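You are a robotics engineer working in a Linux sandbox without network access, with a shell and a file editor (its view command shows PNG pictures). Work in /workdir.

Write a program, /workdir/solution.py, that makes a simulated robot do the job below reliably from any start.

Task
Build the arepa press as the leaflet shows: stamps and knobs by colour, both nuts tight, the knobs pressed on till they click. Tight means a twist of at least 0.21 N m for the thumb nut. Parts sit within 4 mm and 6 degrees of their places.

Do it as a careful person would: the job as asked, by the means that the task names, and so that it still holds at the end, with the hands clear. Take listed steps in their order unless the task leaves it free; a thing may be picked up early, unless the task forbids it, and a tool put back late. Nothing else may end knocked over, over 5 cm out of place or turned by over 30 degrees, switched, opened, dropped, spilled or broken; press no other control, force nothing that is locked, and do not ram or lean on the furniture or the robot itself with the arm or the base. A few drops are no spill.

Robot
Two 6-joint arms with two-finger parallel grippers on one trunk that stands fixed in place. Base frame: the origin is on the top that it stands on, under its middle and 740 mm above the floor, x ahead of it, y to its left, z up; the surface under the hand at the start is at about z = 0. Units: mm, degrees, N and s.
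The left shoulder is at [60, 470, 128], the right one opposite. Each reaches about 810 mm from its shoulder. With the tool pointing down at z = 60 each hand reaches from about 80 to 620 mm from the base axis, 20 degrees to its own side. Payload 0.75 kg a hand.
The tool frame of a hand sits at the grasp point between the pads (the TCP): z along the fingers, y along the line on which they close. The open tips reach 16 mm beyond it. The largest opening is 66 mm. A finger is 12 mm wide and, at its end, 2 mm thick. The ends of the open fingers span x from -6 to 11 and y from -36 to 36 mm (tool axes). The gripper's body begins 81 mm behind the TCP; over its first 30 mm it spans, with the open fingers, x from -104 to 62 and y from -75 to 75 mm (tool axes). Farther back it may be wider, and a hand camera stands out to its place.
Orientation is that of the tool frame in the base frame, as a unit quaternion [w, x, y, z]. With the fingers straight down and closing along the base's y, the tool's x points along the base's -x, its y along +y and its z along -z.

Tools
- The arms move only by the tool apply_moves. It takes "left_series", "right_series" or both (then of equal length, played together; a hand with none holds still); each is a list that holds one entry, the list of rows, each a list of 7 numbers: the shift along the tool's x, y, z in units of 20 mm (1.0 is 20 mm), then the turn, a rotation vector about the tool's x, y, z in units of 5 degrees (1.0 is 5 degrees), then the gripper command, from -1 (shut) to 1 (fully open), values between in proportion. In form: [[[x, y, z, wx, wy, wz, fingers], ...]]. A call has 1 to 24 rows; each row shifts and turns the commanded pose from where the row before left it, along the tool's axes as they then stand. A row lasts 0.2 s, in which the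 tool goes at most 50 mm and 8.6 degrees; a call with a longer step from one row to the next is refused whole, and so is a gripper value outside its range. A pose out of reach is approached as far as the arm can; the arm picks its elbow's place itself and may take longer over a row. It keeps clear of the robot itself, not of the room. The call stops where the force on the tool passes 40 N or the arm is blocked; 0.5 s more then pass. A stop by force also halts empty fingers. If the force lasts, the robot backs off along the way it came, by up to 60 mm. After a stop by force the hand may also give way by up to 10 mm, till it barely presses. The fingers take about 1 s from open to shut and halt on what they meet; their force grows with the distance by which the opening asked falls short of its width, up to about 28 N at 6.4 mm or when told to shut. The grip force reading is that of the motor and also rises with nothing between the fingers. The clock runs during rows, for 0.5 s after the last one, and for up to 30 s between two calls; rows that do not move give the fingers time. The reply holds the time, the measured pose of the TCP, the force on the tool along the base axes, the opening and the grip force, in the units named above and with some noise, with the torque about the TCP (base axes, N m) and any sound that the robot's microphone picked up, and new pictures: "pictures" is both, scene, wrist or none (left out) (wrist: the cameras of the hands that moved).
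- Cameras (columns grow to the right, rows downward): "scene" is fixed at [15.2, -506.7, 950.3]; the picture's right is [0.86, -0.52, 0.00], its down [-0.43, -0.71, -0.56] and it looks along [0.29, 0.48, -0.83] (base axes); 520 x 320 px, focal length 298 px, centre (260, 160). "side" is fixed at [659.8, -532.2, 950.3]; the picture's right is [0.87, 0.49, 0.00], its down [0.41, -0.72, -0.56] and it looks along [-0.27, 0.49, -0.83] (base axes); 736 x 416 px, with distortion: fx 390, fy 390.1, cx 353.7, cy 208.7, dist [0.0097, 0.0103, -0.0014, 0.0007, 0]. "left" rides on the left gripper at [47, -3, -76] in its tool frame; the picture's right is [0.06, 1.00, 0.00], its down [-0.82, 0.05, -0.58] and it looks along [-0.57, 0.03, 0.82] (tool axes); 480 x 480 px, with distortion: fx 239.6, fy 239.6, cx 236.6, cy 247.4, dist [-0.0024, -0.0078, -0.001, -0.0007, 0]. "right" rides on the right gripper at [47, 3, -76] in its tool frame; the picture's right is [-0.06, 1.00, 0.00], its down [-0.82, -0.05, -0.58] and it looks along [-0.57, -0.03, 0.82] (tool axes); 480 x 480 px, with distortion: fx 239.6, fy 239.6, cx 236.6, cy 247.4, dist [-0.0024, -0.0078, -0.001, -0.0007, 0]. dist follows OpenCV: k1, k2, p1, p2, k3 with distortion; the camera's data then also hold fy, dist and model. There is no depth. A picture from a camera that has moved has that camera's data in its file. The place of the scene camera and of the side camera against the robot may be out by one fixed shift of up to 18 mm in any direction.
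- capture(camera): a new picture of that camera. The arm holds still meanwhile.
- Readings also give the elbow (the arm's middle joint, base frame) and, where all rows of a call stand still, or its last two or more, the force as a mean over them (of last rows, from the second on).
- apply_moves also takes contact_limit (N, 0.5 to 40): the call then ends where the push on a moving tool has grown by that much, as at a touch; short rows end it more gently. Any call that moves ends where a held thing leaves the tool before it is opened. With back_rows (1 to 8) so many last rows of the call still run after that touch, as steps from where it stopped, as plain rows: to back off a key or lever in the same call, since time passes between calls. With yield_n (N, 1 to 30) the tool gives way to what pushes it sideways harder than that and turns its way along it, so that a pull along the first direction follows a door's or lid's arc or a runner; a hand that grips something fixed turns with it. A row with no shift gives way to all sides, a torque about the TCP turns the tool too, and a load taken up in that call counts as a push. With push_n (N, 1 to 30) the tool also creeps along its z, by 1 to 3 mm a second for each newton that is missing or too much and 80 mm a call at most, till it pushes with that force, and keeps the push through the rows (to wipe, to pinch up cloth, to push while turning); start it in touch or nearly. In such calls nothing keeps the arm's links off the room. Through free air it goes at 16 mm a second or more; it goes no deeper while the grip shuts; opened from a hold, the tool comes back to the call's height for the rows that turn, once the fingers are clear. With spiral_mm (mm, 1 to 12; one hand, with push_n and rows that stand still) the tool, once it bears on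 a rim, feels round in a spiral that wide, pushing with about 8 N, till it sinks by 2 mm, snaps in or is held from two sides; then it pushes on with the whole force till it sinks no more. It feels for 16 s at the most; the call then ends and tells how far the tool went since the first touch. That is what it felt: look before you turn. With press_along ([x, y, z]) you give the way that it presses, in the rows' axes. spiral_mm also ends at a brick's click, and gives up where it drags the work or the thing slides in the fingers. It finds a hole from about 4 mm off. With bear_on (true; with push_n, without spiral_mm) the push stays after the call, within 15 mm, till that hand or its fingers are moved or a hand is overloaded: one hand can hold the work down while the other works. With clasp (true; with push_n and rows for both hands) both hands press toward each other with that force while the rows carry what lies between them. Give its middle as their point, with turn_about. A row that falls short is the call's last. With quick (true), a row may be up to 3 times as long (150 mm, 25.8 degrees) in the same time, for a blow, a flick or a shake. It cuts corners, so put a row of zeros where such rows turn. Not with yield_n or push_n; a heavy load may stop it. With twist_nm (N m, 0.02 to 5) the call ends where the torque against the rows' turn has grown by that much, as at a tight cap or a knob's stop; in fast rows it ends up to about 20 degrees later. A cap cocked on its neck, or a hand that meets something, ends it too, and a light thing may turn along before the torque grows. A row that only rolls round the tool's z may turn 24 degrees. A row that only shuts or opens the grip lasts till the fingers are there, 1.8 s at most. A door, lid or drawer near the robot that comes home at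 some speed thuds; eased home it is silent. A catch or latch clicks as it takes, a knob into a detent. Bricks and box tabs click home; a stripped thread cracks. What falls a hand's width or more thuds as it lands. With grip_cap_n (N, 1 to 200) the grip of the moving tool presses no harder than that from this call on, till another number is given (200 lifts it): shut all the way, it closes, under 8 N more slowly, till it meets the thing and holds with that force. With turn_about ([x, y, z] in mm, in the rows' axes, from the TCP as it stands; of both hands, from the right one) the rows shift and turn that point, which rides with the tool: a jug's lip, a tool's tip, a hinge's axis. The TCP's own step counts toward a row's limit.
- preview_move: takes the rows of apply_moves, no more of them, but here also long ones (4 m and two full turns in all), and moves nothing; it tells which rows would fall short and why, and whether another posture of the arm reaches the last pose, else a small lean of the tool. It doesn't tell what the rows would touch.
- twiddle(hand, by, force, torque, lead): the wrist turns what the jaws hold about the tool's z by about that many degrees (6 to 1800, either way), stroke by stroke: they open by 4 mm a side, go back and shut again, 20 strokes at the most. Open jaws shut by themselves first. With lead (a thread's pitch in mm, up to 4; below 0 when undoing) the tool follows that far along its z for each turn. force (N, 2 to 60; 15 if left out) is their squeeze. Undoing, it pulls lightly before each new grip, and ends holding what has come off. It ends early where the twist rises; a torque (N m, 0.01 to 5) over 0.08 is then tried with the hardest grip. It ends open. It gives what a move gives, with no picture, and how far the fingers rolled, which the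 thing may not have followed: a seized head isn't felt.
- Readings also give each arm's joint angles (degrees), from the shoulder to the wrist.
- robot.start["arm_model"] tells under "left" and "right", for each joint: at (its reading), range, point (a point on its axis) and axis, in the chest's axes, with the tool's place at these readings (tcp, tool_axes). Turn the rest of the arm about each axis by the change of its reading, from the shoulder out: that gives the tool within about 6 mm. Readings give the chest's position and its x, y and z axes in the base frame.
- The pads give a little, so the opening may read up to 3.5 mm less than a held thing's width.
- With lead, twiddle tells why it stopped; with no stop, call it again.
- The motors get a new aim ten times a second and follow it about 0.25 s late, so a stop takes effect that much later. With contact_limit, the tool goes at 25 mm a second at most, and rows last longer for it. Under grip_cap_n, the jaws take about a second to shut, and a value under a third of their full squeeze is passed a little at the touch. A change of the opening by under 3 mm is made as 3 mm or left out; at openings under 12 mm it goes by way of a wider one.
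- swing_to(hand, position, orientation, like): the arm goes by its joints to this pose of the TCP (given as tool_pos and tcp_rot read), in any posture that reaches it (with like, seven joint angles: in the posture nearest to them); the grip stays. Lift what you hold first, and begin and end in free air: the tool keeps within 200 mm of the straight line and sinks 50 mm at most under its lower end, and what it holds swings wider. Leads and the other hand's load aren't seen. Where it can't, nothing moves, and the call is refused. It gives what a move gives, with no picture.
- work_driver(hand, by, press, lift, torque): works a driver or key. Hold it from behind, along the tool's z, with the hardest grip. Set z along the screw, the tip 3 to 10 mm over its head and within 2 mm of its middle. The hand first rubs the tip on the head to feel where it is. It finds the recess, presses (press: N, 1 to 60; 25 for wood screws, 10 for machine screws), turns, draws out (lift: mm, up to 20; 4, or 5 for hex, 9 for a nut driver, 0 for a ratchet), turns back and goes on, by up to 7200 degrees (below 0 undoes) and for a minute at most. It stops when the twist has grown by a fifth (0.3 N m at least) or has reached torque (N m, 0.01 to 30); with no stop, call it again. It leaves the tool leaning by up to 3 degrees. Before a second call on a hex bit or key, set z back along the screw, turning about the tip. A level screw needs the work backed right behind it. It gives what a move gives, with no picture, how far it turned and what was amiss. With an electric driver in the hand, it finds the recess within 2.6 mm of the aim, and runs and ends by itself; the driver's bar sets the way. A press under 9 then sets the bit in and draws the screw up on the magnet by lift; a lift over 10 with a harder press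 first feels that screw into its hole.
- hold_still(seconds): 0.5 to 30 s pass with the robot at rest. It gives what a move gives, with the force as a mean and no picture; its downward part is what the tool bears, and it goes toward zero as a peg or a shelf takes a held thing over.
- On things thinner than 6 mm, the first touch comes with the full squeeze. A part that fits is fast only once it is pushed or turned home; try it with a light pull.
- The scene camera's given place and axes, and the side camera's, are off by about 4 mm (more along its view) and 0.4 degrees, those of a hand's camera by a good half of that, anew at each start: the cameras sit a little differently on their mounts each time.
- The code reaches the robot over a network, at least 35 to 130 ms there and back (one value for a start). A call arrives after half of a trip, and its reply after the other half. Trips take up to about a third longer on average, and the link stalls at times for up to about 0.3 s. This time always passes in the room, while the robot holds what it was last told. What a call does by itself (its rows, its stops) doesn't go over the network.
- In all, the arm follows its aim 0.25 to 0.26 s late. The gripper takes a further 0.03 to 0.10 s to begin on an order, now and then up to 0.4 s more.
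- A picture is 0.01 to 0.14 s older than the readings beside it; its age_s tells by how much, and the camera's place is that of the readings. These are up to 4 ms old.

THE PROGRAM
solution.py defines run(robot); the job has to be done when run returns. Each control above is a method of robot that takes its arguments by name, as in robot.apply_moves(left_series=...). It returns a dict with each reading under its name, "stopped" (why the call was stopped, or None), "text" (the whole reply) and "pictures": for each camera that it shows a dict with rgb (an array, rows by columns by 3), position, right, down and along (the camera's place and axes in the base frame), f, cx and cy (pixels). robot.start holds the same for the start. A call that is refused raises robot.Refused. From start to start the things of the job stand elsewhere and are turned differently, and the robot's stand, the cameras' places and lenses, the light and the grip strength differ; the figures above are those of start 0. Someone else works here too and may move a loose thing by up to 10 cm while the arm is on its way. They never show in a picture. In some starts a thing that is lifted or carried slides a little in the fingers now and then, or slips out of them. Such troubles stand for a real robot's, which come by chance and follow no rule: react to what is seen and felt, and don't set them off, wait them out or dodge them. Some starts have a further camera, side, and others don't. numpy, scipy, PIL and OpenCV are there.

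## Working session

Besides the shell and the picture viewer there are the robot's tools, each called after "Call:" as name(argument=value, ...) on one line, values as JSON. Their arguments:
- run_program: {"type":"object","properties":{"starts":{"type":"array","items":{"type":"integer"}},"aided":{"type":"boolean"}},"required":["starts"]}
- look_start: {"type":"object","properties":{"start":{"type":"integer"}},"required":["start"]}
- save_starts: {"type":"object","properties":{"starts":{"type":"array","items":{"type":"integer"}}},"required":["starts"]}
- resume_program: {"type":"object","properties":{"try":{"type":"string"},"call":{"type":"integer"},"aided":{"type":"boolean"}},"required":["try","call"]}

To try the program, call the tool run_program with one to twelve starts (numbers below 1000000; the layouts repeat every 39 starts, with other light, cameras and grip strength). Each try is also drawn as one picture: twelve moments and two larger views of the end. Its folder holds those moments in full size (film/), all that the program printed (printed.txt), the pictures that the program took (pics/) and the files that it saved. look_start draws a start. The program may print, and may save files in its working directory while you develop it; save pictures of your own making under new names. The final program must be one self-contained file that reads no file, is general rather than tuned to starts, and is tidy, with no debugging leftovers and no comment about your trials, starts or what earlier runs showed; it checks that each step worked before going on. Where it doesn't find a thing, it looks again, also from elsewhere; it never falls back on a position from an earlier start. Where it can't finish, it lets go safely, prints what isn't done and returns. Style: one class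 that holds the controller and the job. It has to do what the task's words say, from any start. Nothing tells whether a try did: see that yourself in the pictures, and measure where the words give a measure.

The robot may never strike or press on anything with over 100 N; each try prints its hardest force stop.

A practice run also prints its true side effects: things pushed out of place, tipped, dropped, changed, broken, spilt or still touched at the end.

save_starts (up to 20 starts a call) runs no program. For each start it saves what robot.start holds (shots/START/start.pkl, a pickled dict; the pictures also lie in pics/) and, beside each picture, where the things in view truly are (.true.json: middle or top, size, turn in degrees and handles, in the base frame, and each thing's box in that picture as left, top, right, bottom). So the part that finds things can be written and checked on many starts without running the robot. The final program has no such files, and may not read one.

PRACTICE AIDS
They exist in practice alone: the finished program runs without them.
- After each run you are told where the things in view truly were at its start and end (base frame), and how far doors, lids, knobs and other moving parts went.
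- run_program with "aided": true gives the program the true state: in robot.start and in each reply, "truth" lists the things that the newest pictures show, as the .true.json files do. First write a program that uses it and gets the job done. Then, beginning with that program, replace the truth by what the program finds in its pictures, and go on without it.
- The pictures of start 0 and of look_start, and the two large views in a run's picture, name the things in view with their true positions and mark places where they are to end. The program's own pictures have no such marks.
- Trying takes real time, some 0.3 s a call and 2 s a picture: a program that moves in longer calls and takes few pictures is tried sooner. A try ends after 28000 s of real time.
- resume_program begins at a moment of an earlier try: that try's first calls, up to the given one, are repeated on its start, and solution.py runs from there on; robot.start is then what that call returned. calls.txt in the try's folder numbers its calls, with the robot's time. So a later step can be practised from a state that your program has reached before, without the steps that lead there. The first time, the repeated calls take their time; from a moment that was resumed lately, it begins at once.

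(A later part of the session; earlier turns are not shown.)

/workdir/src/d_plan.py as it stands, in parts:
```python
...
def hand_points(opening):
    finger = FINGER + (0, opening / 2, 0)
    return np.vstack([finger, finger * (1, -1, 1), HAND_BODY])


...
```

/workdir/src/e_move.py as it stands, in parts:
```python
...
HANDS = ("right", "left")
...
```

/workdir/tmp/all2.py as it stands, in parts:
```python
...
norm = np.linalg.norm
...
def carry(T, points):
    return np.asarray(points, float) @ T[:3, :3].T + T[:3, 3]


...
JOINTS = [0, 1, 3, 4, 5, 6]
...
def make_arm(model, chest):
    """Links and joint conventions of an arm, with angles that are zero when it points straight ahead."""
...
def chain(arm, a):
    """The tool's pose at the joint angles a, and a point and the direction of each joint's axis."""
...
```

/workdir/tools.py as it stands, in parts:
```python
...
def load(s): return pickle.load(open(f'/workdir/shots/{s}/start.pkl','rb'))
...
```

Call:
run_program(starts=[30,32,33,34,35,36], aided=true)

```text
start 30: the program ran to its end; ended at 1124 s after 521 calls; force stops 0; side effects: none; picture: runs/021_start30/film.png
truly, at the start (base frame, mm): arepa press bed middle [312.0, -27.0, 52.0], turned -91.0 degrees; mould ring middle [87.0, -294.0, 14.0], turned 78.0 degrees; yellow dough stamp middle [204.0, -378.0, 56.0], turned -116.0 degrees; mould ring middle [189.0, 209.0, 14.0], turned -21.0 degrees; red dough stamp middle [196.0, 363.0, 56.0], turned -139.0 degrees; mould ring middle [240.0, -281.0, 14.0], turned -54.0 degrees; green dough stamp middle [318.0, -440.0, 56.0], turned -63.0 degrees; mould ring middle [102.0, 16.0, 14.0], turned 14.0 degrees; blue dough stamp middle [331.0, 262.0, 56.0], turned 156.0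 degrees; guide bridge middle [191.0, -27.0, 18.0], turned -90.0 degrees; spacer sleeve middle [426.0, -54.0, 28.0], turned 93.0 degrees; spacer sleeve middle [451.0, -217.0, 28.0], turned -146.0 degrees; yellow palm knob middle [374.0, 357.0, 15.0], turned -39.0 degrees; red palm knob middle [478.0, -438.0, 15.0], turned -147.0 degrees; green palm knob middle [506.0, 273.0, 15.0], turned -96.0 degrees; blue palm knob middle [377.0, -260.0, 15.0], turned -102.0 degrees
truly, at the end (base frame, mm): arepa press bed middle [312.0, -27.0, 52.0], turned -91.0 degrees; mould ring middle [87.0, -294.0, 14.0], turned 78.0 degrees; yellow dough stamp middle [161.0, -325.0, 56.0], turned -27.0 degrees; mould ring middle [189.0, 209.0, 14.0], turned -21.0 degrees; red dough stamp middle [239.0, 500.0, 15.0], turned 20.0 degrees; mould ring middle [247.0, -298.0, 14.0], turned -55.0 degrees; green dough stamp middle [318.0, -440.0, 56.0], turned -63.0 degrees; mould ring middle [102.0, 16.0, 14.0], turned 14.0 degrees; blue dough stamp middle [331.0, 262.0, 56.0], turned 156.0 degrees; guide bridge middle [212.0, -25.0, 18.0], turned -89.0 degrees; spacer sleeve middle [113.0, 187.0, 28.0], turned 167.0 degrees; spacer sleeve middle [113.0, -174.0, 28.0], turned 13.0 degrees; yellow palm knob middle [374.0, 357.0, 15.0], turned -39.0 degrees; red palm knob middle [332.0, -345.0, 15.0], turned 96.0 degrees; green palm knob middle [411.0, 169.0, 15.0], turned -136.0 degrees; blue palm knob middle [359.0, -268.0, 15.0], turned -121.0 degrees
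all steps done

start 32: the program ran to its end; ended at 1388 s after 644 calls; force stops 1, the hardest at 53 N; side effects: none; picture: runs/021_start32/film.png
truly, at the start (base frame, mm): arepa press bed middle [358.0, -138.0, 52.0], turned -89.0 degrees; mould ring middle [130.0, -69.0, 14.0], turned 112.0 degrees; yellow dough stamp middle [383.0, -441.0, 56.0], turned -91.0 degrees; mould ring middle [234.0, 353.0, 14.0], turned 89.0 degrees; red dough stamp middle [87.0, 224.0, 56.0], turned 112.0 degrees; mould ring middle [231.0, -528.0, 14.0], turned 158.0 degrees; green dough stamp middle [382.0, -523.0, 56.0], turned 83.0 degrees; mould ring middle [237.0, 147.0, 14.0], turned -107.0 degrees; blue dough stamp middle [334.0, 283.0, 56.0], turned 169.0 degrees; guide bridge middle [239.0, -253.0, 15.0], turned -97.0 degrees; spacer sleeve middle [537.0, 254.0, 28.0], turned -137.0 degrees; spacer sleeve middle [465.0, 12.0, 28.0], turned -29.0 degrees; yellow palm knob middle [383.0, 167.0, 15.0], turned -162.0 degrees; red palm knob middle [527.0, -431.0, 15.0], turned -175.0 degrees; green palm knob middle [523.0, 175.0, 15.0], turned -148.0 degrees; blue palm knob middle [501.0, -358.0, 15.0], turned 97.0 degrees
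truly, at the end (base frame, mm): arepa press bed middle [358.0, -138.0, 52.0], turned -89.0 degrees; mould ring middle [131.0, -66.0, 28.0], turned -155.0 degrees; yellow dough stamp middle [118.0, -289.0, 15.0], turned -103.0 degrees; mould ring middle [234.0, 353.0, 14.0], turned 89.0 degrees; red dough stamp middle [206.0, 260.0, 15.0], turned 104.0 degrees; mould ring middle [231.0, -528.0, 14.0], turned 158.0 degrees; green dough stamp middle [382.0, -523.0, 56.0], turned 83.0 degrees; mould ring middle [237.0, 147.0, 14.0], turned -107.0 degrees; guide bridge middle [239.0, -259.0, 15.0], turned -103.0 degrees; spacer sleeve middle [537.0, 254.0, 28.0], turned -137.0 degrees; spacer sleeve middle [112.0, 241.0, 28.0], turned -11.0 degrees; yellow palm knob middle [383.0, 167.0, 15.0], turned -162.0 degrees; red palm knob middle [614.0, -440.0, 15.0], turned -20.0 degrees; green palm knob middle [589.0, 433.0, 15.0], turned -56.0 degrees; blue palm knob middle [500.0, -334.0, 15.0], turned 120.0 degrees; thumb nut middle [486.0, -223.0, 9.0], turned 4.0 degrees
all steps done

start 33: the program ran to its end; ended at 1999 s after 835 calls; force stops 3, the hardest at 42 N; side effects: none; picture: runs/021_start33/film.png
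truly, at the start (base frame, mm): arepa press bed middle [368.0, -70.0, 52.0], turned -90.0 degrees; mould ring middle [352.0, -309.0, 14.0], turned -73.0 degrees; yellow dough stamp middle [280.0, -425.0, 56.0], turned -110.0 degrees; mould ring middle [407.0, 249.0, 14.0], turned 175.0 degrees; red dough stamp middle [111.0, 227.0, 56.0], turned -110.0 degrees; mould ring middle [37.0, -314.0, 14.0], turned -17.0 degrees; green dough stamp middle [408.0, -437.0, 56.0], turned -96.0 degrees; mould ring middle [510.0, 231.0, 14.0], turned 88.0 degrees; blue dough stamp middle [291.0, 365.0, 56.0], turned -118.0 degrees; guide bridge middle [278.0, -94.0, 6.0], turned -91.0 degrees; spacer sleeve middle [180.0, 147.0, 28.0], turned 130.0 degrees; spacer sleeve middle [284.0, -312.0, 28.0], turned -91.0 degrees; yellow palm knob middle [321.0, 210.0, 15.0], turned -44.0 degrees; red palm knob middle [440.0, -332.0, 15.0], turned 20.0 degrees; green palm knob middle [474.0, 158.0, 15.0], turned -83.0 degrees; blue palm knob middle [481.0, -231.0, 15.0], turned 63.0 degrees
truly, at the end (base frame, mm): arepa press bed middle [368.0, -70.0, 52.0], turned -90.0 degrees; mould ring middle [314.0, -303.0, 14.0], turned -95.0 degrees; yellow dough stamp middle [154.0, -230.0, 56.0], turned 18.0 degrees; mould ring middle [407.0, 249.0, 14.0], turned 175.0 degrees; red dough stamp middle [218.0, 259.0, 15.0], turned -67.0 degrees; mould ring middle [37.0, -314.0, 14.0], turned -17.0 degrees; green dough stamp middle [454.0, -363.0, 15.0], turned -31.0 degrees; mould ring middle [510.0, 231.0, 14.0], turned 88.0 degrees; blue dough stamp middle [291.0, 365.0, 56.0], turned -118.0 degrees; guide bridge middle [276.0, -97.0, 6.0], turned -87.0 degrees; spacer sleeve middle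 [551.0, 414.0, 28.0], turned 106.0 degrees; spacer sleeve middle [213.0, -373.0, 11.0], turned -127.0 degrees; yellow palm knob middle [321.0, 210.0, 15.0], turned -44.0 degrees; red palm knob middle [352.0, -334.0, 18.0], turned -77.0 degrees; green palm knob middle [131.0, 183.0, 15.0], turned -135.0 degrees; blue palm knob middle [166.0, -68.0, 18.0], turned -165.0 degrees
all steps done

start 34: the program ran to its end; ended at 1560 s after 700 calls; force stops 0; side effects: none; picture: runs/021_start34/film.png
truly, at the start (base frame, mm): arepa press bed middle [412.0, -32.0, 52.0], turned -87.0 degrees; mould ring middle [486.0, -423.0, 14.0], turned -12.0 degrees; yellow dough stamp middle [285.0, -332.0, 56.0], turned -122.0 degrees; mould ring middle [296.0, 344.0, 14.0], turned 1.0 degrees; red dough stamp middle [278.0, 240.0, 56.0], turned -109.0 degrees; mould ring middle [239.0, -419.0, 14.0], turned -147.0 degrees; green dough stamp middle [342.0, -416.0, 56.0], turned -53.0 degrees; mould ring middle [136.0, 138.0, 14.0], turned -147.0 degrees; blue dough stamp middle [391.0, 435.0, 56.0], turned 116.0 degrees; guide bridge middle [202.0, -115.0, 9.0], turned 50.0 degrees; spacer sleeve middle [365.0, 205.0, 28.0], turned 106.0 degrees; spacer sleeve middle [572.0, 44.0, 28.0], turned -80.0 degrees; yellow palm knob middle [404.0, 270.0, 15.0], turned -99.0 degrees; red palm knob middle [532.0, -341.0, 15.0], turned -141.0 degrees; green palm knob middle [498.0, 290.0, 15.0], turned -42.0 degrees; blue palm knob middle [395.0, -312.0, 15.0], turned -79.0 degrees
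truly, at the end (base frame, mm): arepa press bed middle [412.0, -32.0, 52.0], turned -87.0 degrees; mould ring middle [486.0, -423.0, 14.0], turned -12.0 degrees; yellow dough stamp middle [259.0, -364.0, 56.0], turned -161.0 degrees; mould ring middle [302.0, 355.0, 14.0], turned 8.0 degrees; red dough stamp middle [346.0, 327.0, 15.0], turned -21.0 degrees; mould ring middle [239.0, -420.0, 14.0], turned -146.0 degrees; green dough stamp middle [342.0, -416.0, 56.0], turned -53.0 degrees; mould ring middle [136.0, 138.0, 14.0], turned -147.0 degrees; blue dough stamp middle [391.0, 435.0, 56.0], turned 116.0 degrees; guide bridge middle [200.0, -119.0, 8.0], turned 55.0 degrees; spacer sleeve middle [253.0, 203.0, 28.0], turned 28.0 degrees; spacer sleeve middle [161.0, 284.0, 28.0], turned -26.0 degrees; yellow palm knob middle [431.0, 266.0, 15.0], turned -101.0 degrees; red palm knob middle [506.0, -300.0, 15.0], turned -110.0 degrees; green palm knob middle [622.0, 384.0, 15.0], turned -56.0 degrees; blue palm knob middle [140.0, -8.0, 15.0], turned -163.0 degrees
all steps done

start 35: the program ran to its end; ended at 1485 s after 624 calls; force stops 0; side effects: none; picture: runs/021_start35/film.png
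truly, at the start (base frame, mm): arepa press bed middle [431.0, -107.0, 52.0], turned -82.0 degrees; mould ring middle [152.0, -88.0, 14.0], turned 38.0 degrees; yellow dough stamp middle [457.0, -564.0, 56.0], turned -109.0 degrees; mould ring middle [132.0, 37.0, 14.0], turned -21.0 degrees; red dough stamp middle [161.0, 145.0, 56.0], turned 128.0 degrees; mould ring middle [469.0, -461.0, 14.0], turned -176.0 degrees; green dough stamp middle [408.0, -387.0, 56.0], turned 171.0 degrees; mould ring middle [309.0, 158.0, 14.0], turned 81.0 degrees; blue dough stamp middle [401.0, 211.0, 56.0], turned -30.0 degrees; guide bridge middle [302.0, -152.0, 18.0], turned -90.0 degrees; spacer sleeve middle [576.0, 290.0, 28.0], turned -61.0 degrees; spacer sleeve middle [384.0, -483.0, 28.0], turned 143.0 degrees; yellow palm knob middle [511.0, 239.0, 15.0], turned 156.0 degrees; red palm knob middle [588.0, -473.0, 15.0], turned 167.0 degrees; green palm knob middle [536.0, 123.0, 15.0], turned -94.0 degrees; blue palm knob middle [490.0, -335.0, 15.0], turned -111.0 degrees
truly, at the end (base frame, mm): arepa press bed middle [431.0, -107.0, 52.0], turned -82.0 degrees; mould ring middle [155.0, -83.0, 28.0], turned 0.0 degrees; yellow dough stamp middle [435.0, -520.0, 56.0], turned 119.0 degrees; mould ring middle [132.0, 37.0, 14.0], turned -21.0 degrees; red dough stamp middle [287.0, 375.0, 56.0], turned -147.0 degrees; mould ring middle [469.0, -461.0, 14.0], turned -176.0 degrees; green dough stamp middle [403.0, -389.0, 56.0], turned 172.0 degrees; mould ring middle [309.0, 158.0, 14.0], turned 81.0 degrees; blue dough stamp middle [401.0, 211.0, 56.0], turned -30.0 degrees; guide bridge middle [274.0, -156.0, 18.0], turned -84.0 degrees; spacer sleeve middle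 [576.0, 290.0, 28.0], turned -61.0 degrees; spacer sleeve middle [183.0, -313.0, 28.0], turned 105.0 degrees; yellow palm knob middle [511.0, 239.0, 15.0], turned 156.0 degrees; red palm knob middle [117.0, -299.0, 15.0], turned -80.0 degrees; green palm knob middle [539.0, 444.0, 15.0], turned -178.0 degrees; blue palm knob middle [221.0, -32.0, 15.0], turned 75.0 degrees
all steps done

start 36: the program ran to its end; ended at 1578 s after 627 calls; force stops 0; side effects: none; picture: runs/021_start36/film.png
truly, at the start (base frame, mm): arepa press bed middle [418.0, -20.0, 52.0], turned -90.0 degrees; mould ring middle [641.0, -316.0, 14.0], turned -151.0 degrees; yellow dough stamp middle [215.0, -368.0, 56.0], turned 61.0 degrees; mould ring middle [485.0, 405.0, 14.0], turned 120.0 degrees; red dough stamp middle [354.0, 245.0, 56.0], turned -133.0 degrees; mould ring middle [301.0, -225.0, 14.0], turned 119.0 degrees; green dough stamp middle [454.0, -309.0, 56.0], turned 29.0 degrees; mould ring middle [473.0, 252.0, 14.0], turned -5.0 degrees; blue dough stamp middle [377.0, 365.0, 56.0], turned -64.0 degrees; guide bridge middle [208.0, 29.0, 6.0], turned -86.0 degrees; spacer sleeve middle [255.0, 274.0, 28.0], turned -145.0 degrees; spacer sleeve middle [370.0, -443.0, 28.0], turned 53.0 degrees; yellow palm knob middle [566.0, 292.0, 15.0], turned 85.0 degrees; red palm knob middle [563.0, -365.0, 15.0], turned -1.0 degrees; green palm knob middle [536.0, 177.0, 15.0], turned 138.0 degrees; blue palm knob middle [536.0, -243.0, 15.0], turned 39.0 degrees
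truly, at the end (base frame, mm): arepa press bed middle [418.0, -20.0, 52.0], turned -90.0 degrees; mould ring middle [641.0, -316.0, 14.0], turned -151.0 degrees; yellow dough stamp middle [184.0, -321.0, 15.0], turned 40.0 degrees; mould ring middle [485.0, 405.0, 14.0], turned 120.0 degrees; red dough stamp middle [170.0, 308.0, 56.0], turned 160.0 degrees; mould ring middle [301.0, -225.0, 14.0], turned 119.0 degrees; green dough stamp middle [451.0, -311.0, 56.0], turned 30.0 degrees; blue dough stamp middle [377.0, 365.0, 56.0], turned -64.0 degrees; guide bridge middle [215.0, 39.0, 6.0], turned -86.0 degrees; spacer sleeve middle [106.0, 61.0, 28.0], turned -59.0 degrees; spacer sleeve middle [513.0, -440.0, 28.0], turned -19.0 degrees; yellow palm knob middle [566.0, 292.0, 15.0], turned 85.0 degrees; red palm knob middle [259.0, -437.0, 15.0], turned 176.0 degrees; green palm knob middle [258.0, 438.0, 15.0], turned 11.0 degrees; blue palm knob middle [135.0, -11.0, 15.0], turned -5.0 degrees; thumb nut middle [551.0, 21.0, 9.0], turned 152.0 degrees
all steps done
```

```bash
cd /workdir && for s in 30 32 33 34 35 36; do echo "== $s"; grep "RESULT" runs/021_start$s/notes.txt | sed 's/  */ /g; s/RESULT //; s/None //; s/\.0//g; s/, \[[-0-9, ]*\])/)/g' | tr -d "'" | tr '\n' ';'; echo; done
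```

```text
== 30
 112 stamp yellow [101, 101, 0] [(0)] 94; 245 stamp red [101, missed, 101, missed, 101, missed, 101, missed, 101, missed, 101, missed] [] 247; 290 sleeve [90, 0] [(180)] 79; 345 sleeve [90, 90, 0] [(180)] 104; 369 nut [0] [] 25; 390 nut [0] [] 25; 452 knob red [180, 76, 0] [(0)] 135; 474 knob green [0] [(0)] 25; 486 first take failed knob; 500 ring [0] [(0)] 6; 519 bridge [15] [(0)] 18;
== 32
 192 stamp yellow [101, 101, missed, 101, missed, 101, missed, 101, missed, 101, missed] [] 252; 342 stamp red [notfound] [(102)] 335; 381 sleeve [90, 0] [(0)] 58; 398 first take failed sleeve; 422 nut [0] [] 26; 443 nut [0] [] 25; 496 knob red [180, 76, 0] [(0)] 112; 539 knob green [76, 0] [(0)] 62; 551 first take failed knob; 627 ring [notfound] [(90), (0), (0), (0)] 124; 643 bridge [4] [(3)] 7;
== 33
 99 stamp yellow [101, 0] [(0)] 57; 247 stamp red [notfound] [(102)] 277; 385 sleeve [90, 90, missed, 90, missed, 90, missed, 90, missed, 90, missed] [(90)] 259; 426 sleeve [90, 0] [(180)] 65; 449 nut [0] [] 26; 537 nut [180, missed, 180, missed, 180, missed, 180, missed, 180, missed, 180, missed] [] 339; 658 knob red [180, 76, missed, notfound] [(74)] 261; 694 knob green [76, 0] [(0)] 57; 809 knob blue [134, 76, 0, unseen, 76, missed, 96, 76] [] 288; 815 first take failed ring; 834 bridge [1, unseen, trouble, notfound] [(0)] 13;
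== 34
 82 stamp yellow [0] [(0)] 25; 227 stamp red [notfound] [(102)] 297; 283 sleeve [90, 90, 0] [(0)] 94; 338 sleeve [90, 90, 0] [(180)] 113; 440 first take failed nut; 511 nut [180, 180, 90, 0] [] 180; 549 knob red [76, 0] [(0)] 86; 592 knob green [76, 0] [(0)] 63; 646 knob blue [180, 76, 0] [(0)] 122; 662 ring [0] [(0)] 6; 699 bridge [1, unseen, 1, unseen, 2, unseen, 2, unseen, 2, unseen, 3, unseen] [(1)] 40;
== 35
 81 stamp yellow [0] [(0)] 25; 119 stamp red [101, 0] [(0)] 61; 210 first take failed sleeve; 246 sleeve [90, 0] [(0)] 63; 349 nut [180, missed, 180, missed, 180, missed, 180, missed, 180, 90, missed] [] 319; 365 first take failed nut; 420 knob red [76, 76, 0] [(0)] 131; 473 knob green [76, 76, 0] [(0)] 105; 528 knob blue [180, 76, 0] [(0)] 132; 603 ring [notfound] [(90), (0), (0), (0)] 128; 623 bridge [3, unseen, 14] [] 13;
== 36
 195 stamp yellow [101, 101, missed, 101, missed, 101, missed, 101, missed, 101, missed] [] 248; 233 stamp red [101, 0] [(0)] 61; 287 sleeve [90, 90, 0] [(180)] 100; 325 sleeve [90, 0] [(180)] 58; 339 first take failed nut; 427 nut [180, missed, 180, missed, 180, missed, 180, missed, 180, missed, 180, missed] [] 343; 466 knob red [76, 0] [(0)] 70; 536 knob green [180, 180, 76, 0] [(0)] 170; 593 knob blue [180, 76, 0] [(0)] 126; 609 ring [0] [(0)] 6; 625 bridge [20] [] 17;
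```

```bash
cd /workdir && cat > ln <<'E'
#!/bin/bash
# ln RUN from to
awk -v a=$2 -v b=$3 '{n=($1=="!!")?$2:$1} n+0>=a && n+0<=b' /workdir/runs/$1/notes.txt | grep -v -e line_up ${4:+-e "$4"} | sed 's/  */ /g; s/apply_moves //; s/; the commanded pose is now the measured one//' | cut -c1-${W:-150}
E
chmod +x ln; ./ln 021_start30 125 165; echo; ./ln 021_start32 95 135; echo; ./ln 021_start36 98 120; echo; ./ln 021_start33 455 490
```

```text
 131 inspect stamp red [257. 465.4 18. ] 3 326 0.53 [259.4 447.2 26.3] 101.0
 131 PLAN [259.4 447.2 26.3] left -55 180.0 15.47 [264. 442. 0.] 0.0
 133 refind [ 1.1 0.6 -1.1] 111 0.81
 136 refind [ 1.2 -4.4 0.8] 124 0.86
 137 close_in 22.0 0 [0.1 0.8 0.2]
 !! 138 left hand out of reach, approached as far as the arm can: row 3 (row 3: the arm would meet the robot's body; short by 5.0 mm and 0.0 degrees)
 138 close_in 0.0 0 [ -0.3 0.9 -12.3]
 138 gripped 35.8 0.2
 150 inspect stamp red [255.8 464.5 18. ] 3 325 0.55 [259.3 447.3 26.3] 101.0
 150 PLAN [259.3 447.3 26.3] left -55 180.0 15.47 [264. 442. 0.] 0.0
 152 refind [ 1.4 0.8 -1.1] 111 0.83
 155 refind [ 0.8 -4.2 0.7] 128 0.83
 156 close_in 22.0 0 [-1. 1.6 0.9]
 !! 157 left hand out of reach, approached as far as the arm can: row 3 (row 3: the arm would meet the robot's body; short by 5.0 mm and 0.0 degrees)
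 157 close_in 0.0 0 [ -0.9 2.3 -10.5]
 157 gripped 35.8 0.0

 96 refind [ 1.5 -1. -0.6] 131 0.73
 !! 97 right hand out of reach, approached as far as the arm can: row 3 (row 3: the arm would meet the robot's body; short by 6.0 mm and 0.0 degrees)
 97 close_in 22.0 0 [ -1.6 1.8 -21.1]
 !! 98 right hand out of reach, approached as far as the arm can: row 1 (row 1: the arm would meet the robot's body; short by 17.0 mm and 1.0 degrees)
 !! 99 right hand out of reach, approached as far as the arm can: row 1 (row 1: the arm would meet the robot's body; short by 11.0 mm and 1.0 degrees)
 99 close_in 22.0 1 [ -1.6 1.8 -21.1]
 !! 100 right hand out of reach, approached as far as the arm can: row 1 (row 1: the arm would meet the robot's body; short by 10.0 mm and 1.0 degrees
 100 close_in 0.0 0 [ -1.6 1.8 -43.1]
 100 gripped 36.0 0.0
 112 inspect stamp yellow [ 156.7 -285.3 18. ] 3 351 0.64 [ 175.1 -285.3 26.3] 101.0
 112 PLAN [ 175.1 -285.3 26.3] right -55 180.0 15.24 [ 110. -300. 0.] 0.0
 114 refind [-1.2 0.4 -0.3] 118 0.88
 116 refind [ 1.3 -1.5 -0.1] 127 0.7
 !! 117 right hand out of reach, approached as far as the arm can: row 4 (row 4: the arm would meet the robot's body; short by 7.0 mm and 0.0 degrees)
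 117 close_in 22.0 0 [ -0.3 0.3 -21.1]
 !! 118 right hand out of reach, approached as far as the arm can: row 1 (row 1: the arm would meet the robot's body; short by 18.0 mm and 1.0 degrees
 !! 119 right hand out of reach, approached as far as the arm can: row 1 (row 1: the arm would meet the robot's body; short by 9.0 mm and 1.0 degrees)
 119 close_in 22.0 1 [ -0.3 0.3 -21.1]
 !! 120 right hand out of reach, approached as far as the arm can: row 1 (row 1: the arm would meet the robot's body; short by 10.0 mm and 1.0 degrees
 120 close_in 0.0 0 [ -0.3 0.3 -43.1]
 120 gripped 36.0 0.0
 132 inspect stamp yellow [ 156.9 -285.5 18. ] 3 351 0.68 [ 175. -285.4 26.3] 101.0
 132 PLAN [ 175. -285.4 26.3] right -55 180.0 15.24 [ 110. -300. 0.] 0.0
 134 refind [-1.3 0.6 -0.4] 114 0.89

 99 refind [-0.6 -1.3 0.3] 111 0.76
 101 refind [ 0.5 1.4 -0.8] 125 0.72
 102 close_in 22.0 0 [-2. -0.4 -2.4]
 !! 103 right hand out of reach, approached as far as the arm can: row 1 (row 1: the arm would meet the robot's body; short by 3.0 mm and 1.0 degrees)
 103 close_in 0.0 0 [ -2. -0.4 -24.4]
 103 gripped 35.5 0.1
 115 inspect stamp yellow [ 167.6 -289. 18. ] 3 377 0.6 [ 159.1 -274. 26.3] 101.0
 115 PLAN [ 159.1 -274. 26.3] right -55 180.0 15.41 [ 110. -258. 0.] 0.0
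 117 refind [-0.6 -0.6 0.1] 110 0.76
 119 refind [ 0.2 2.3 -0.6] 125 0.75
 !! 120 right hand out of reach, approached as far as the arm can: row 6 (row 6: the arm would meet the robot's body; short by 6.0 mm and 0.0 degrees)
 120 close_in 22.0 0 [-2.6 2.1 -5.4]

 455 close_in 22.0 0 [1.8 0.4 2.8]
 456 close_in 0.0 0 [2.1 1.7 2.7]
 458 close_in 0.0 1 [2.8 0.9 2.5]
 459 gripped 27.9 31.7
 461 RELEASE [ 504.4 -146.7 60.7]
 471 inspect nut None [ 438.3 -155.9 18. ] 3 222 0.68 [ 442.3 -154.3 17.5] 180.0
 471 PLAN [ 442.3 -154.3 17.5] right 175 29.27 13.83 [152. -6. 17.5] 180.0
 473 refind [ 0.2 -0.2 -0.1] 64 0.53
 482 inspect nut None [ 437.2 -155.7 18. ] 3 222 0.67 [ 442.3 -154.2 17.5] 180.0
 482 PLAN [ 442.3 -154.2 17.5] right 170 29.81 13.83 [152. -6. 17.5] 180.0
 484 refind [ 0.6 -0.1 -0.1] 64 0.53
```

```bash
cd /workdir && cat > g1.py <<'E'
from dv import *
ok=[];seen=set()
for d in sorted(glob.glob('runs/02[01]_*')+glob.glob('runs/018_*')):
    st,L=pickle.load(open(d+'/log.pkl','rb')); arms={h:make_arm(st['arm_model'][h],np.array([0,0,128.])) for h in HANDS}
    for n,(k,a,o) in enumerate(L,1):
        h='left' if 'left_series' in a else 'right'; arm=arms[h]; j=(np.radians(np.array(o[h+"_joint angles"])[JOINTS])-arm.zero)*arm.sign
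        T,P,_=chain(arm,j); w=P[3]; H=carry(T,hand_points(40)); r=norm(H[:,:2]-arm.shoulder[:2],axis=1)
        row=(round(norm(w[:2]-arm.shoulder[:2])),round(w[2]),round(r.min()),round(H[r.argmin(),2]))
        if "robot's body" in o['text'] or 'out of reach' in o['text'] or (o['stopped'] and 'force' in o['stopped']):
            key=(d,n//12)
            if key not in seen and (d,n//12-1) not in seen and (d,n//12-2) not in seen and '018' not in d: print(d[-11:],n,h,np.degrees(j).round(),row,T[:3,3].round(),'body' if 'body' in o['text'] else (o['stopped'] or [l for l in o['text'].split('\n') if 'reach' in l][0][60:])[:90])
            seen.add(key)
        else: ok.append((*row,round(degrees(j[2])),round(degrees(j[1]))))
ok=np.array(ok); print(ok[np.argsort(ok[:,0])][:400:40].tolist()); print(ok[:,4].max())
E
python g1.py; ./ln 021_start32 193 225; ./ln 021_start34 84 110 close_in; grep -h -B3 "first take failed" runs/021_*/notes.txt | grep -v close_in | sed 's/  */ /g' | cut -c1-120
```

```text
021_start30 103 right [ 34. -85.  89.   5. 125.  52.] (324, 411, 170, 257) [ 215. -346.  257.] ow 22 (row 22: joint 5 at its end (1 is at the shoulder); short by 14.0 mm and 7.0 degrees
021_start30 138 left [ 54. -76. 135. -40.  69. 153.] (228, 167, 114, 110) [241. 514.  33.] body
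021_start32 97 right [126. -82. 136. -39.  73. 147.] (217, 185, 104, 131) [  82. -295.   51.] body
021_start32 373 left [-73. -70.  79.  -7. 125.   5.] (400, 368, 244, 216) [117. 214. 226.] w 24 (row 24: joint 5 at its end (1 is at the shoulder); short by 6.0 mm and 2.0 degrees)
021_start33 90 right [ 72. -77.  87. -18. 125.  58.] (366, 372, 204, 246) [ 175. -271.  240.] ow 23 (row 23: joint 5 at its end (1 is at the shoulder); short by 6.0 mm and 6.0 degrees)
021_start33 144 left [-65. -54.  45.  10.  94. -77.] (477, 420, 404, 333) [297.  36. 223.] w 6 (row 6: the arm would meet the other arm; short by 11.0 mm and 4.0 degrees)
021_start33 188 right [ 68. -48.  70.  -1. 125.  -0.] (482, 249, 297, 136) [ 182. -179.  139.] ow 1 (row 1: joint 5 at its end (1 is at the shoulder); short by 19.0 mm and 0.0 degrees)
021_start33 286 right [ 25. -91. 139.  13.  49.  51.] (197, 212, 104, 102) [ 205. -367.   16.] stopped in row 7 (right hand): the force on the tool passed its limit at 41 N (the reading
021_start33 567 right [ 12. -48.  50.  16. 126.  26.] (503, 347, 358, 187) [ 423. -347.  194.] ow 9 (row 9: joint 5 at its end (1 is at the shoulder); short by 6.0 mm and 0.0 degrees)
021_start33 620 left [-103.  -74.   77.   15.   80.  -55.] (385, 403, 319, 323) [ 18.  61. 211.] body
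021_start33 693 left [-76. -51.  61.  -6. 125.  -2.] (488, 313, 328, 165) [129. 130. 173.] w 7 (row 7: joint 5 at its end (1 is at the shoulder); short by 11.0 mm and 0.0 degrees)
021_start33 741 right [ 68. -83.  92.  10.  53. -39.] (333, 387, 285, 383) [194. -62. 213.] ow 23 (row 23: the arm would meet the other arm; short by 15.0 mm and 3.0 degrees)
021_start33 803 right [ 74. -79.  88.  -2.  51.  -1.] (354, 383, 305, 378) [187. -33. 211.] ow 12 (row 12: the arm would meet the other arm; short by 23.0 mm and 5.0 degrees)
021_start34 330 left [-55. -55.  57.  22. 125.   1.] (473, 374, 341, 209) [313. 213. 225.] w 4 (row 4: joint 5 at its end (1 is at the shoulder); short by 6.0 mm and 3.0 degrees)
021_start35 110 left [-23. -79.  84. -16. 125.  30.] (358, 402, 215, 258) [256. 340. 256.] w 23 (row 23: joint 5 at its end (1 is at the shoulder); short by 4.0 mm and 3.0 degrees)
021_start35 334 right [ 73. -85. 138. -39.  62. -36.] (206, 192, 110, 124) [ 212. -359.   35.] body
021_start36 103 right [   4.  -79.  137.   37.   67. -151.] (215, 174, 101, 111) [ 184. -348.   31.] body
021_start36 224 left [-61. -79.  86.  16. 125. -26.] (358, 391, 210, 253) [209. 297. 250.] w 23 (row 23: joint 5 at its end (1 is at the shoulder); short by 7.0 mm and 4.0 degrees)
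[[48, 458, 4, 445, 113, -138], [145, 278, 96, 279, 140, -114], [161, 371, 97, 246, 123, -117], [166, 374, 75, 287, 121, -116], [170, 492, 86, 375, 97, -113], [172, 309, 108, 185, 131, -111], [175, 224, 113, 123, 142, -98], [178, 246, 117, 144, 139, -101], [182, 307, 109, 226, 130, -108], [187, 238, 111, 159, 138, -98]]
142
 195 refind [ 0.4 -0.2 -0. ] 53 0.94
 197 refind [ 0.1 0.2 -0.1] 63 0.94
 198 close_in 22.0 0 [0. 0.7 0.9]
 199 close_in 0.0 0 [0.8 0.7 0.1]
 200 gripped 8.9 26.5
 202 RELEASE [ 90.6 231.1 90.2]
 !! 203 heard: thud
 212 inspect stamp red [168.4 252.3 18. ] 3
 221 inspect stamp red [-316.2 240.7 18. ] 3
 221 detour
 85 refind [-0.5 -0.6 0.4] 52 0.92
 87 refind [-0.4 -0.1 0.3] 63 0.94
 90 gripped 8.8 27.0
 92 RELEASE [273.2 245.7 87.8]
 !! 93 heard: thud
 102 inspect stamp red [320.2 298.6 18. ] 3
 474 FIRST knob blue [ 380.3 -261.3 0. ] right 0
 477 refind [-2.9 0.7 0. ] 44 0.05
 486 inspect knob blue [ 361.3 -267.6 18. ] 3 174 0.99 [ 361.9 -267.6 0. ] 0.0
 486 RESULT first take failed knob
--
 !! 384 apply_moves left hand out of reach, approached as far as the arm can: row 1 (row 1: joint 5 at its end (1 is at 
 389 inspect sleeve None [222.5 515.5 18. ] 2
 398 inspect sleeve None [541.1 258.3 18. ] 3 175 0.97 [535. 258.7 0. ] 0.0
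 398 RESULT first take failed sleeve
--
 539 FIRST knob blue [ 505. -354.4 0. ] right 10
 542 refind [0. 0. 0.] 43 0.0
 551 inspect knob blue [ 502.3 -328.5 18. ] 3 169 0.99 [ 502.5 -329.5 0. ] 0.0
 551 RESULT first take failed knob
--
 !! 813 apply_moves hardest press of base, trunk or arm so far: 33 N
 !! 814 apply_moves hardest press of base, trunk or arm so far: 33 N
 !! 815 apply_moves hardest press of base, trunk or arm so far: 33 N
 815 RESULT first take failed ring
--
 408 inspect nut None [12.8 52.5 18. ] 2
 423 detour
 440 inspect nut None [19.2 -1.9 18. ] 1
 440 RESULT first take failed nut
--
 176 inspect sleeve None [29.7 47.5 18. ] 3
 205 inspect sleeve None [-34.9 6.1 18. ] 0
 210 inspect sleeve None [ 112.5 -375.3 18. ] 2
 210 RESULT first take failed sleeve
--
 352 refind [-0.4 0.5 -0. ] 34 1.0
 354 refind [0. 0. 0.] 55 0.0
 365 inspect nut None [538.2 14.1 18. ] 3 197 0.94 [541.4 18.8 0. ] 0.0
 365 RESULT first take failed nut
--
 328 refind [ 0.3 -1. 0.4] 35 1.0
 330 refind [ 0. 0. -0.4] 58 0.0
 339 inspect nut None [553.2 22.6 18. ] 3 197 0.93 [556.8 17.8 0. ] 0.0
 339 RESULT first take failed nut
```

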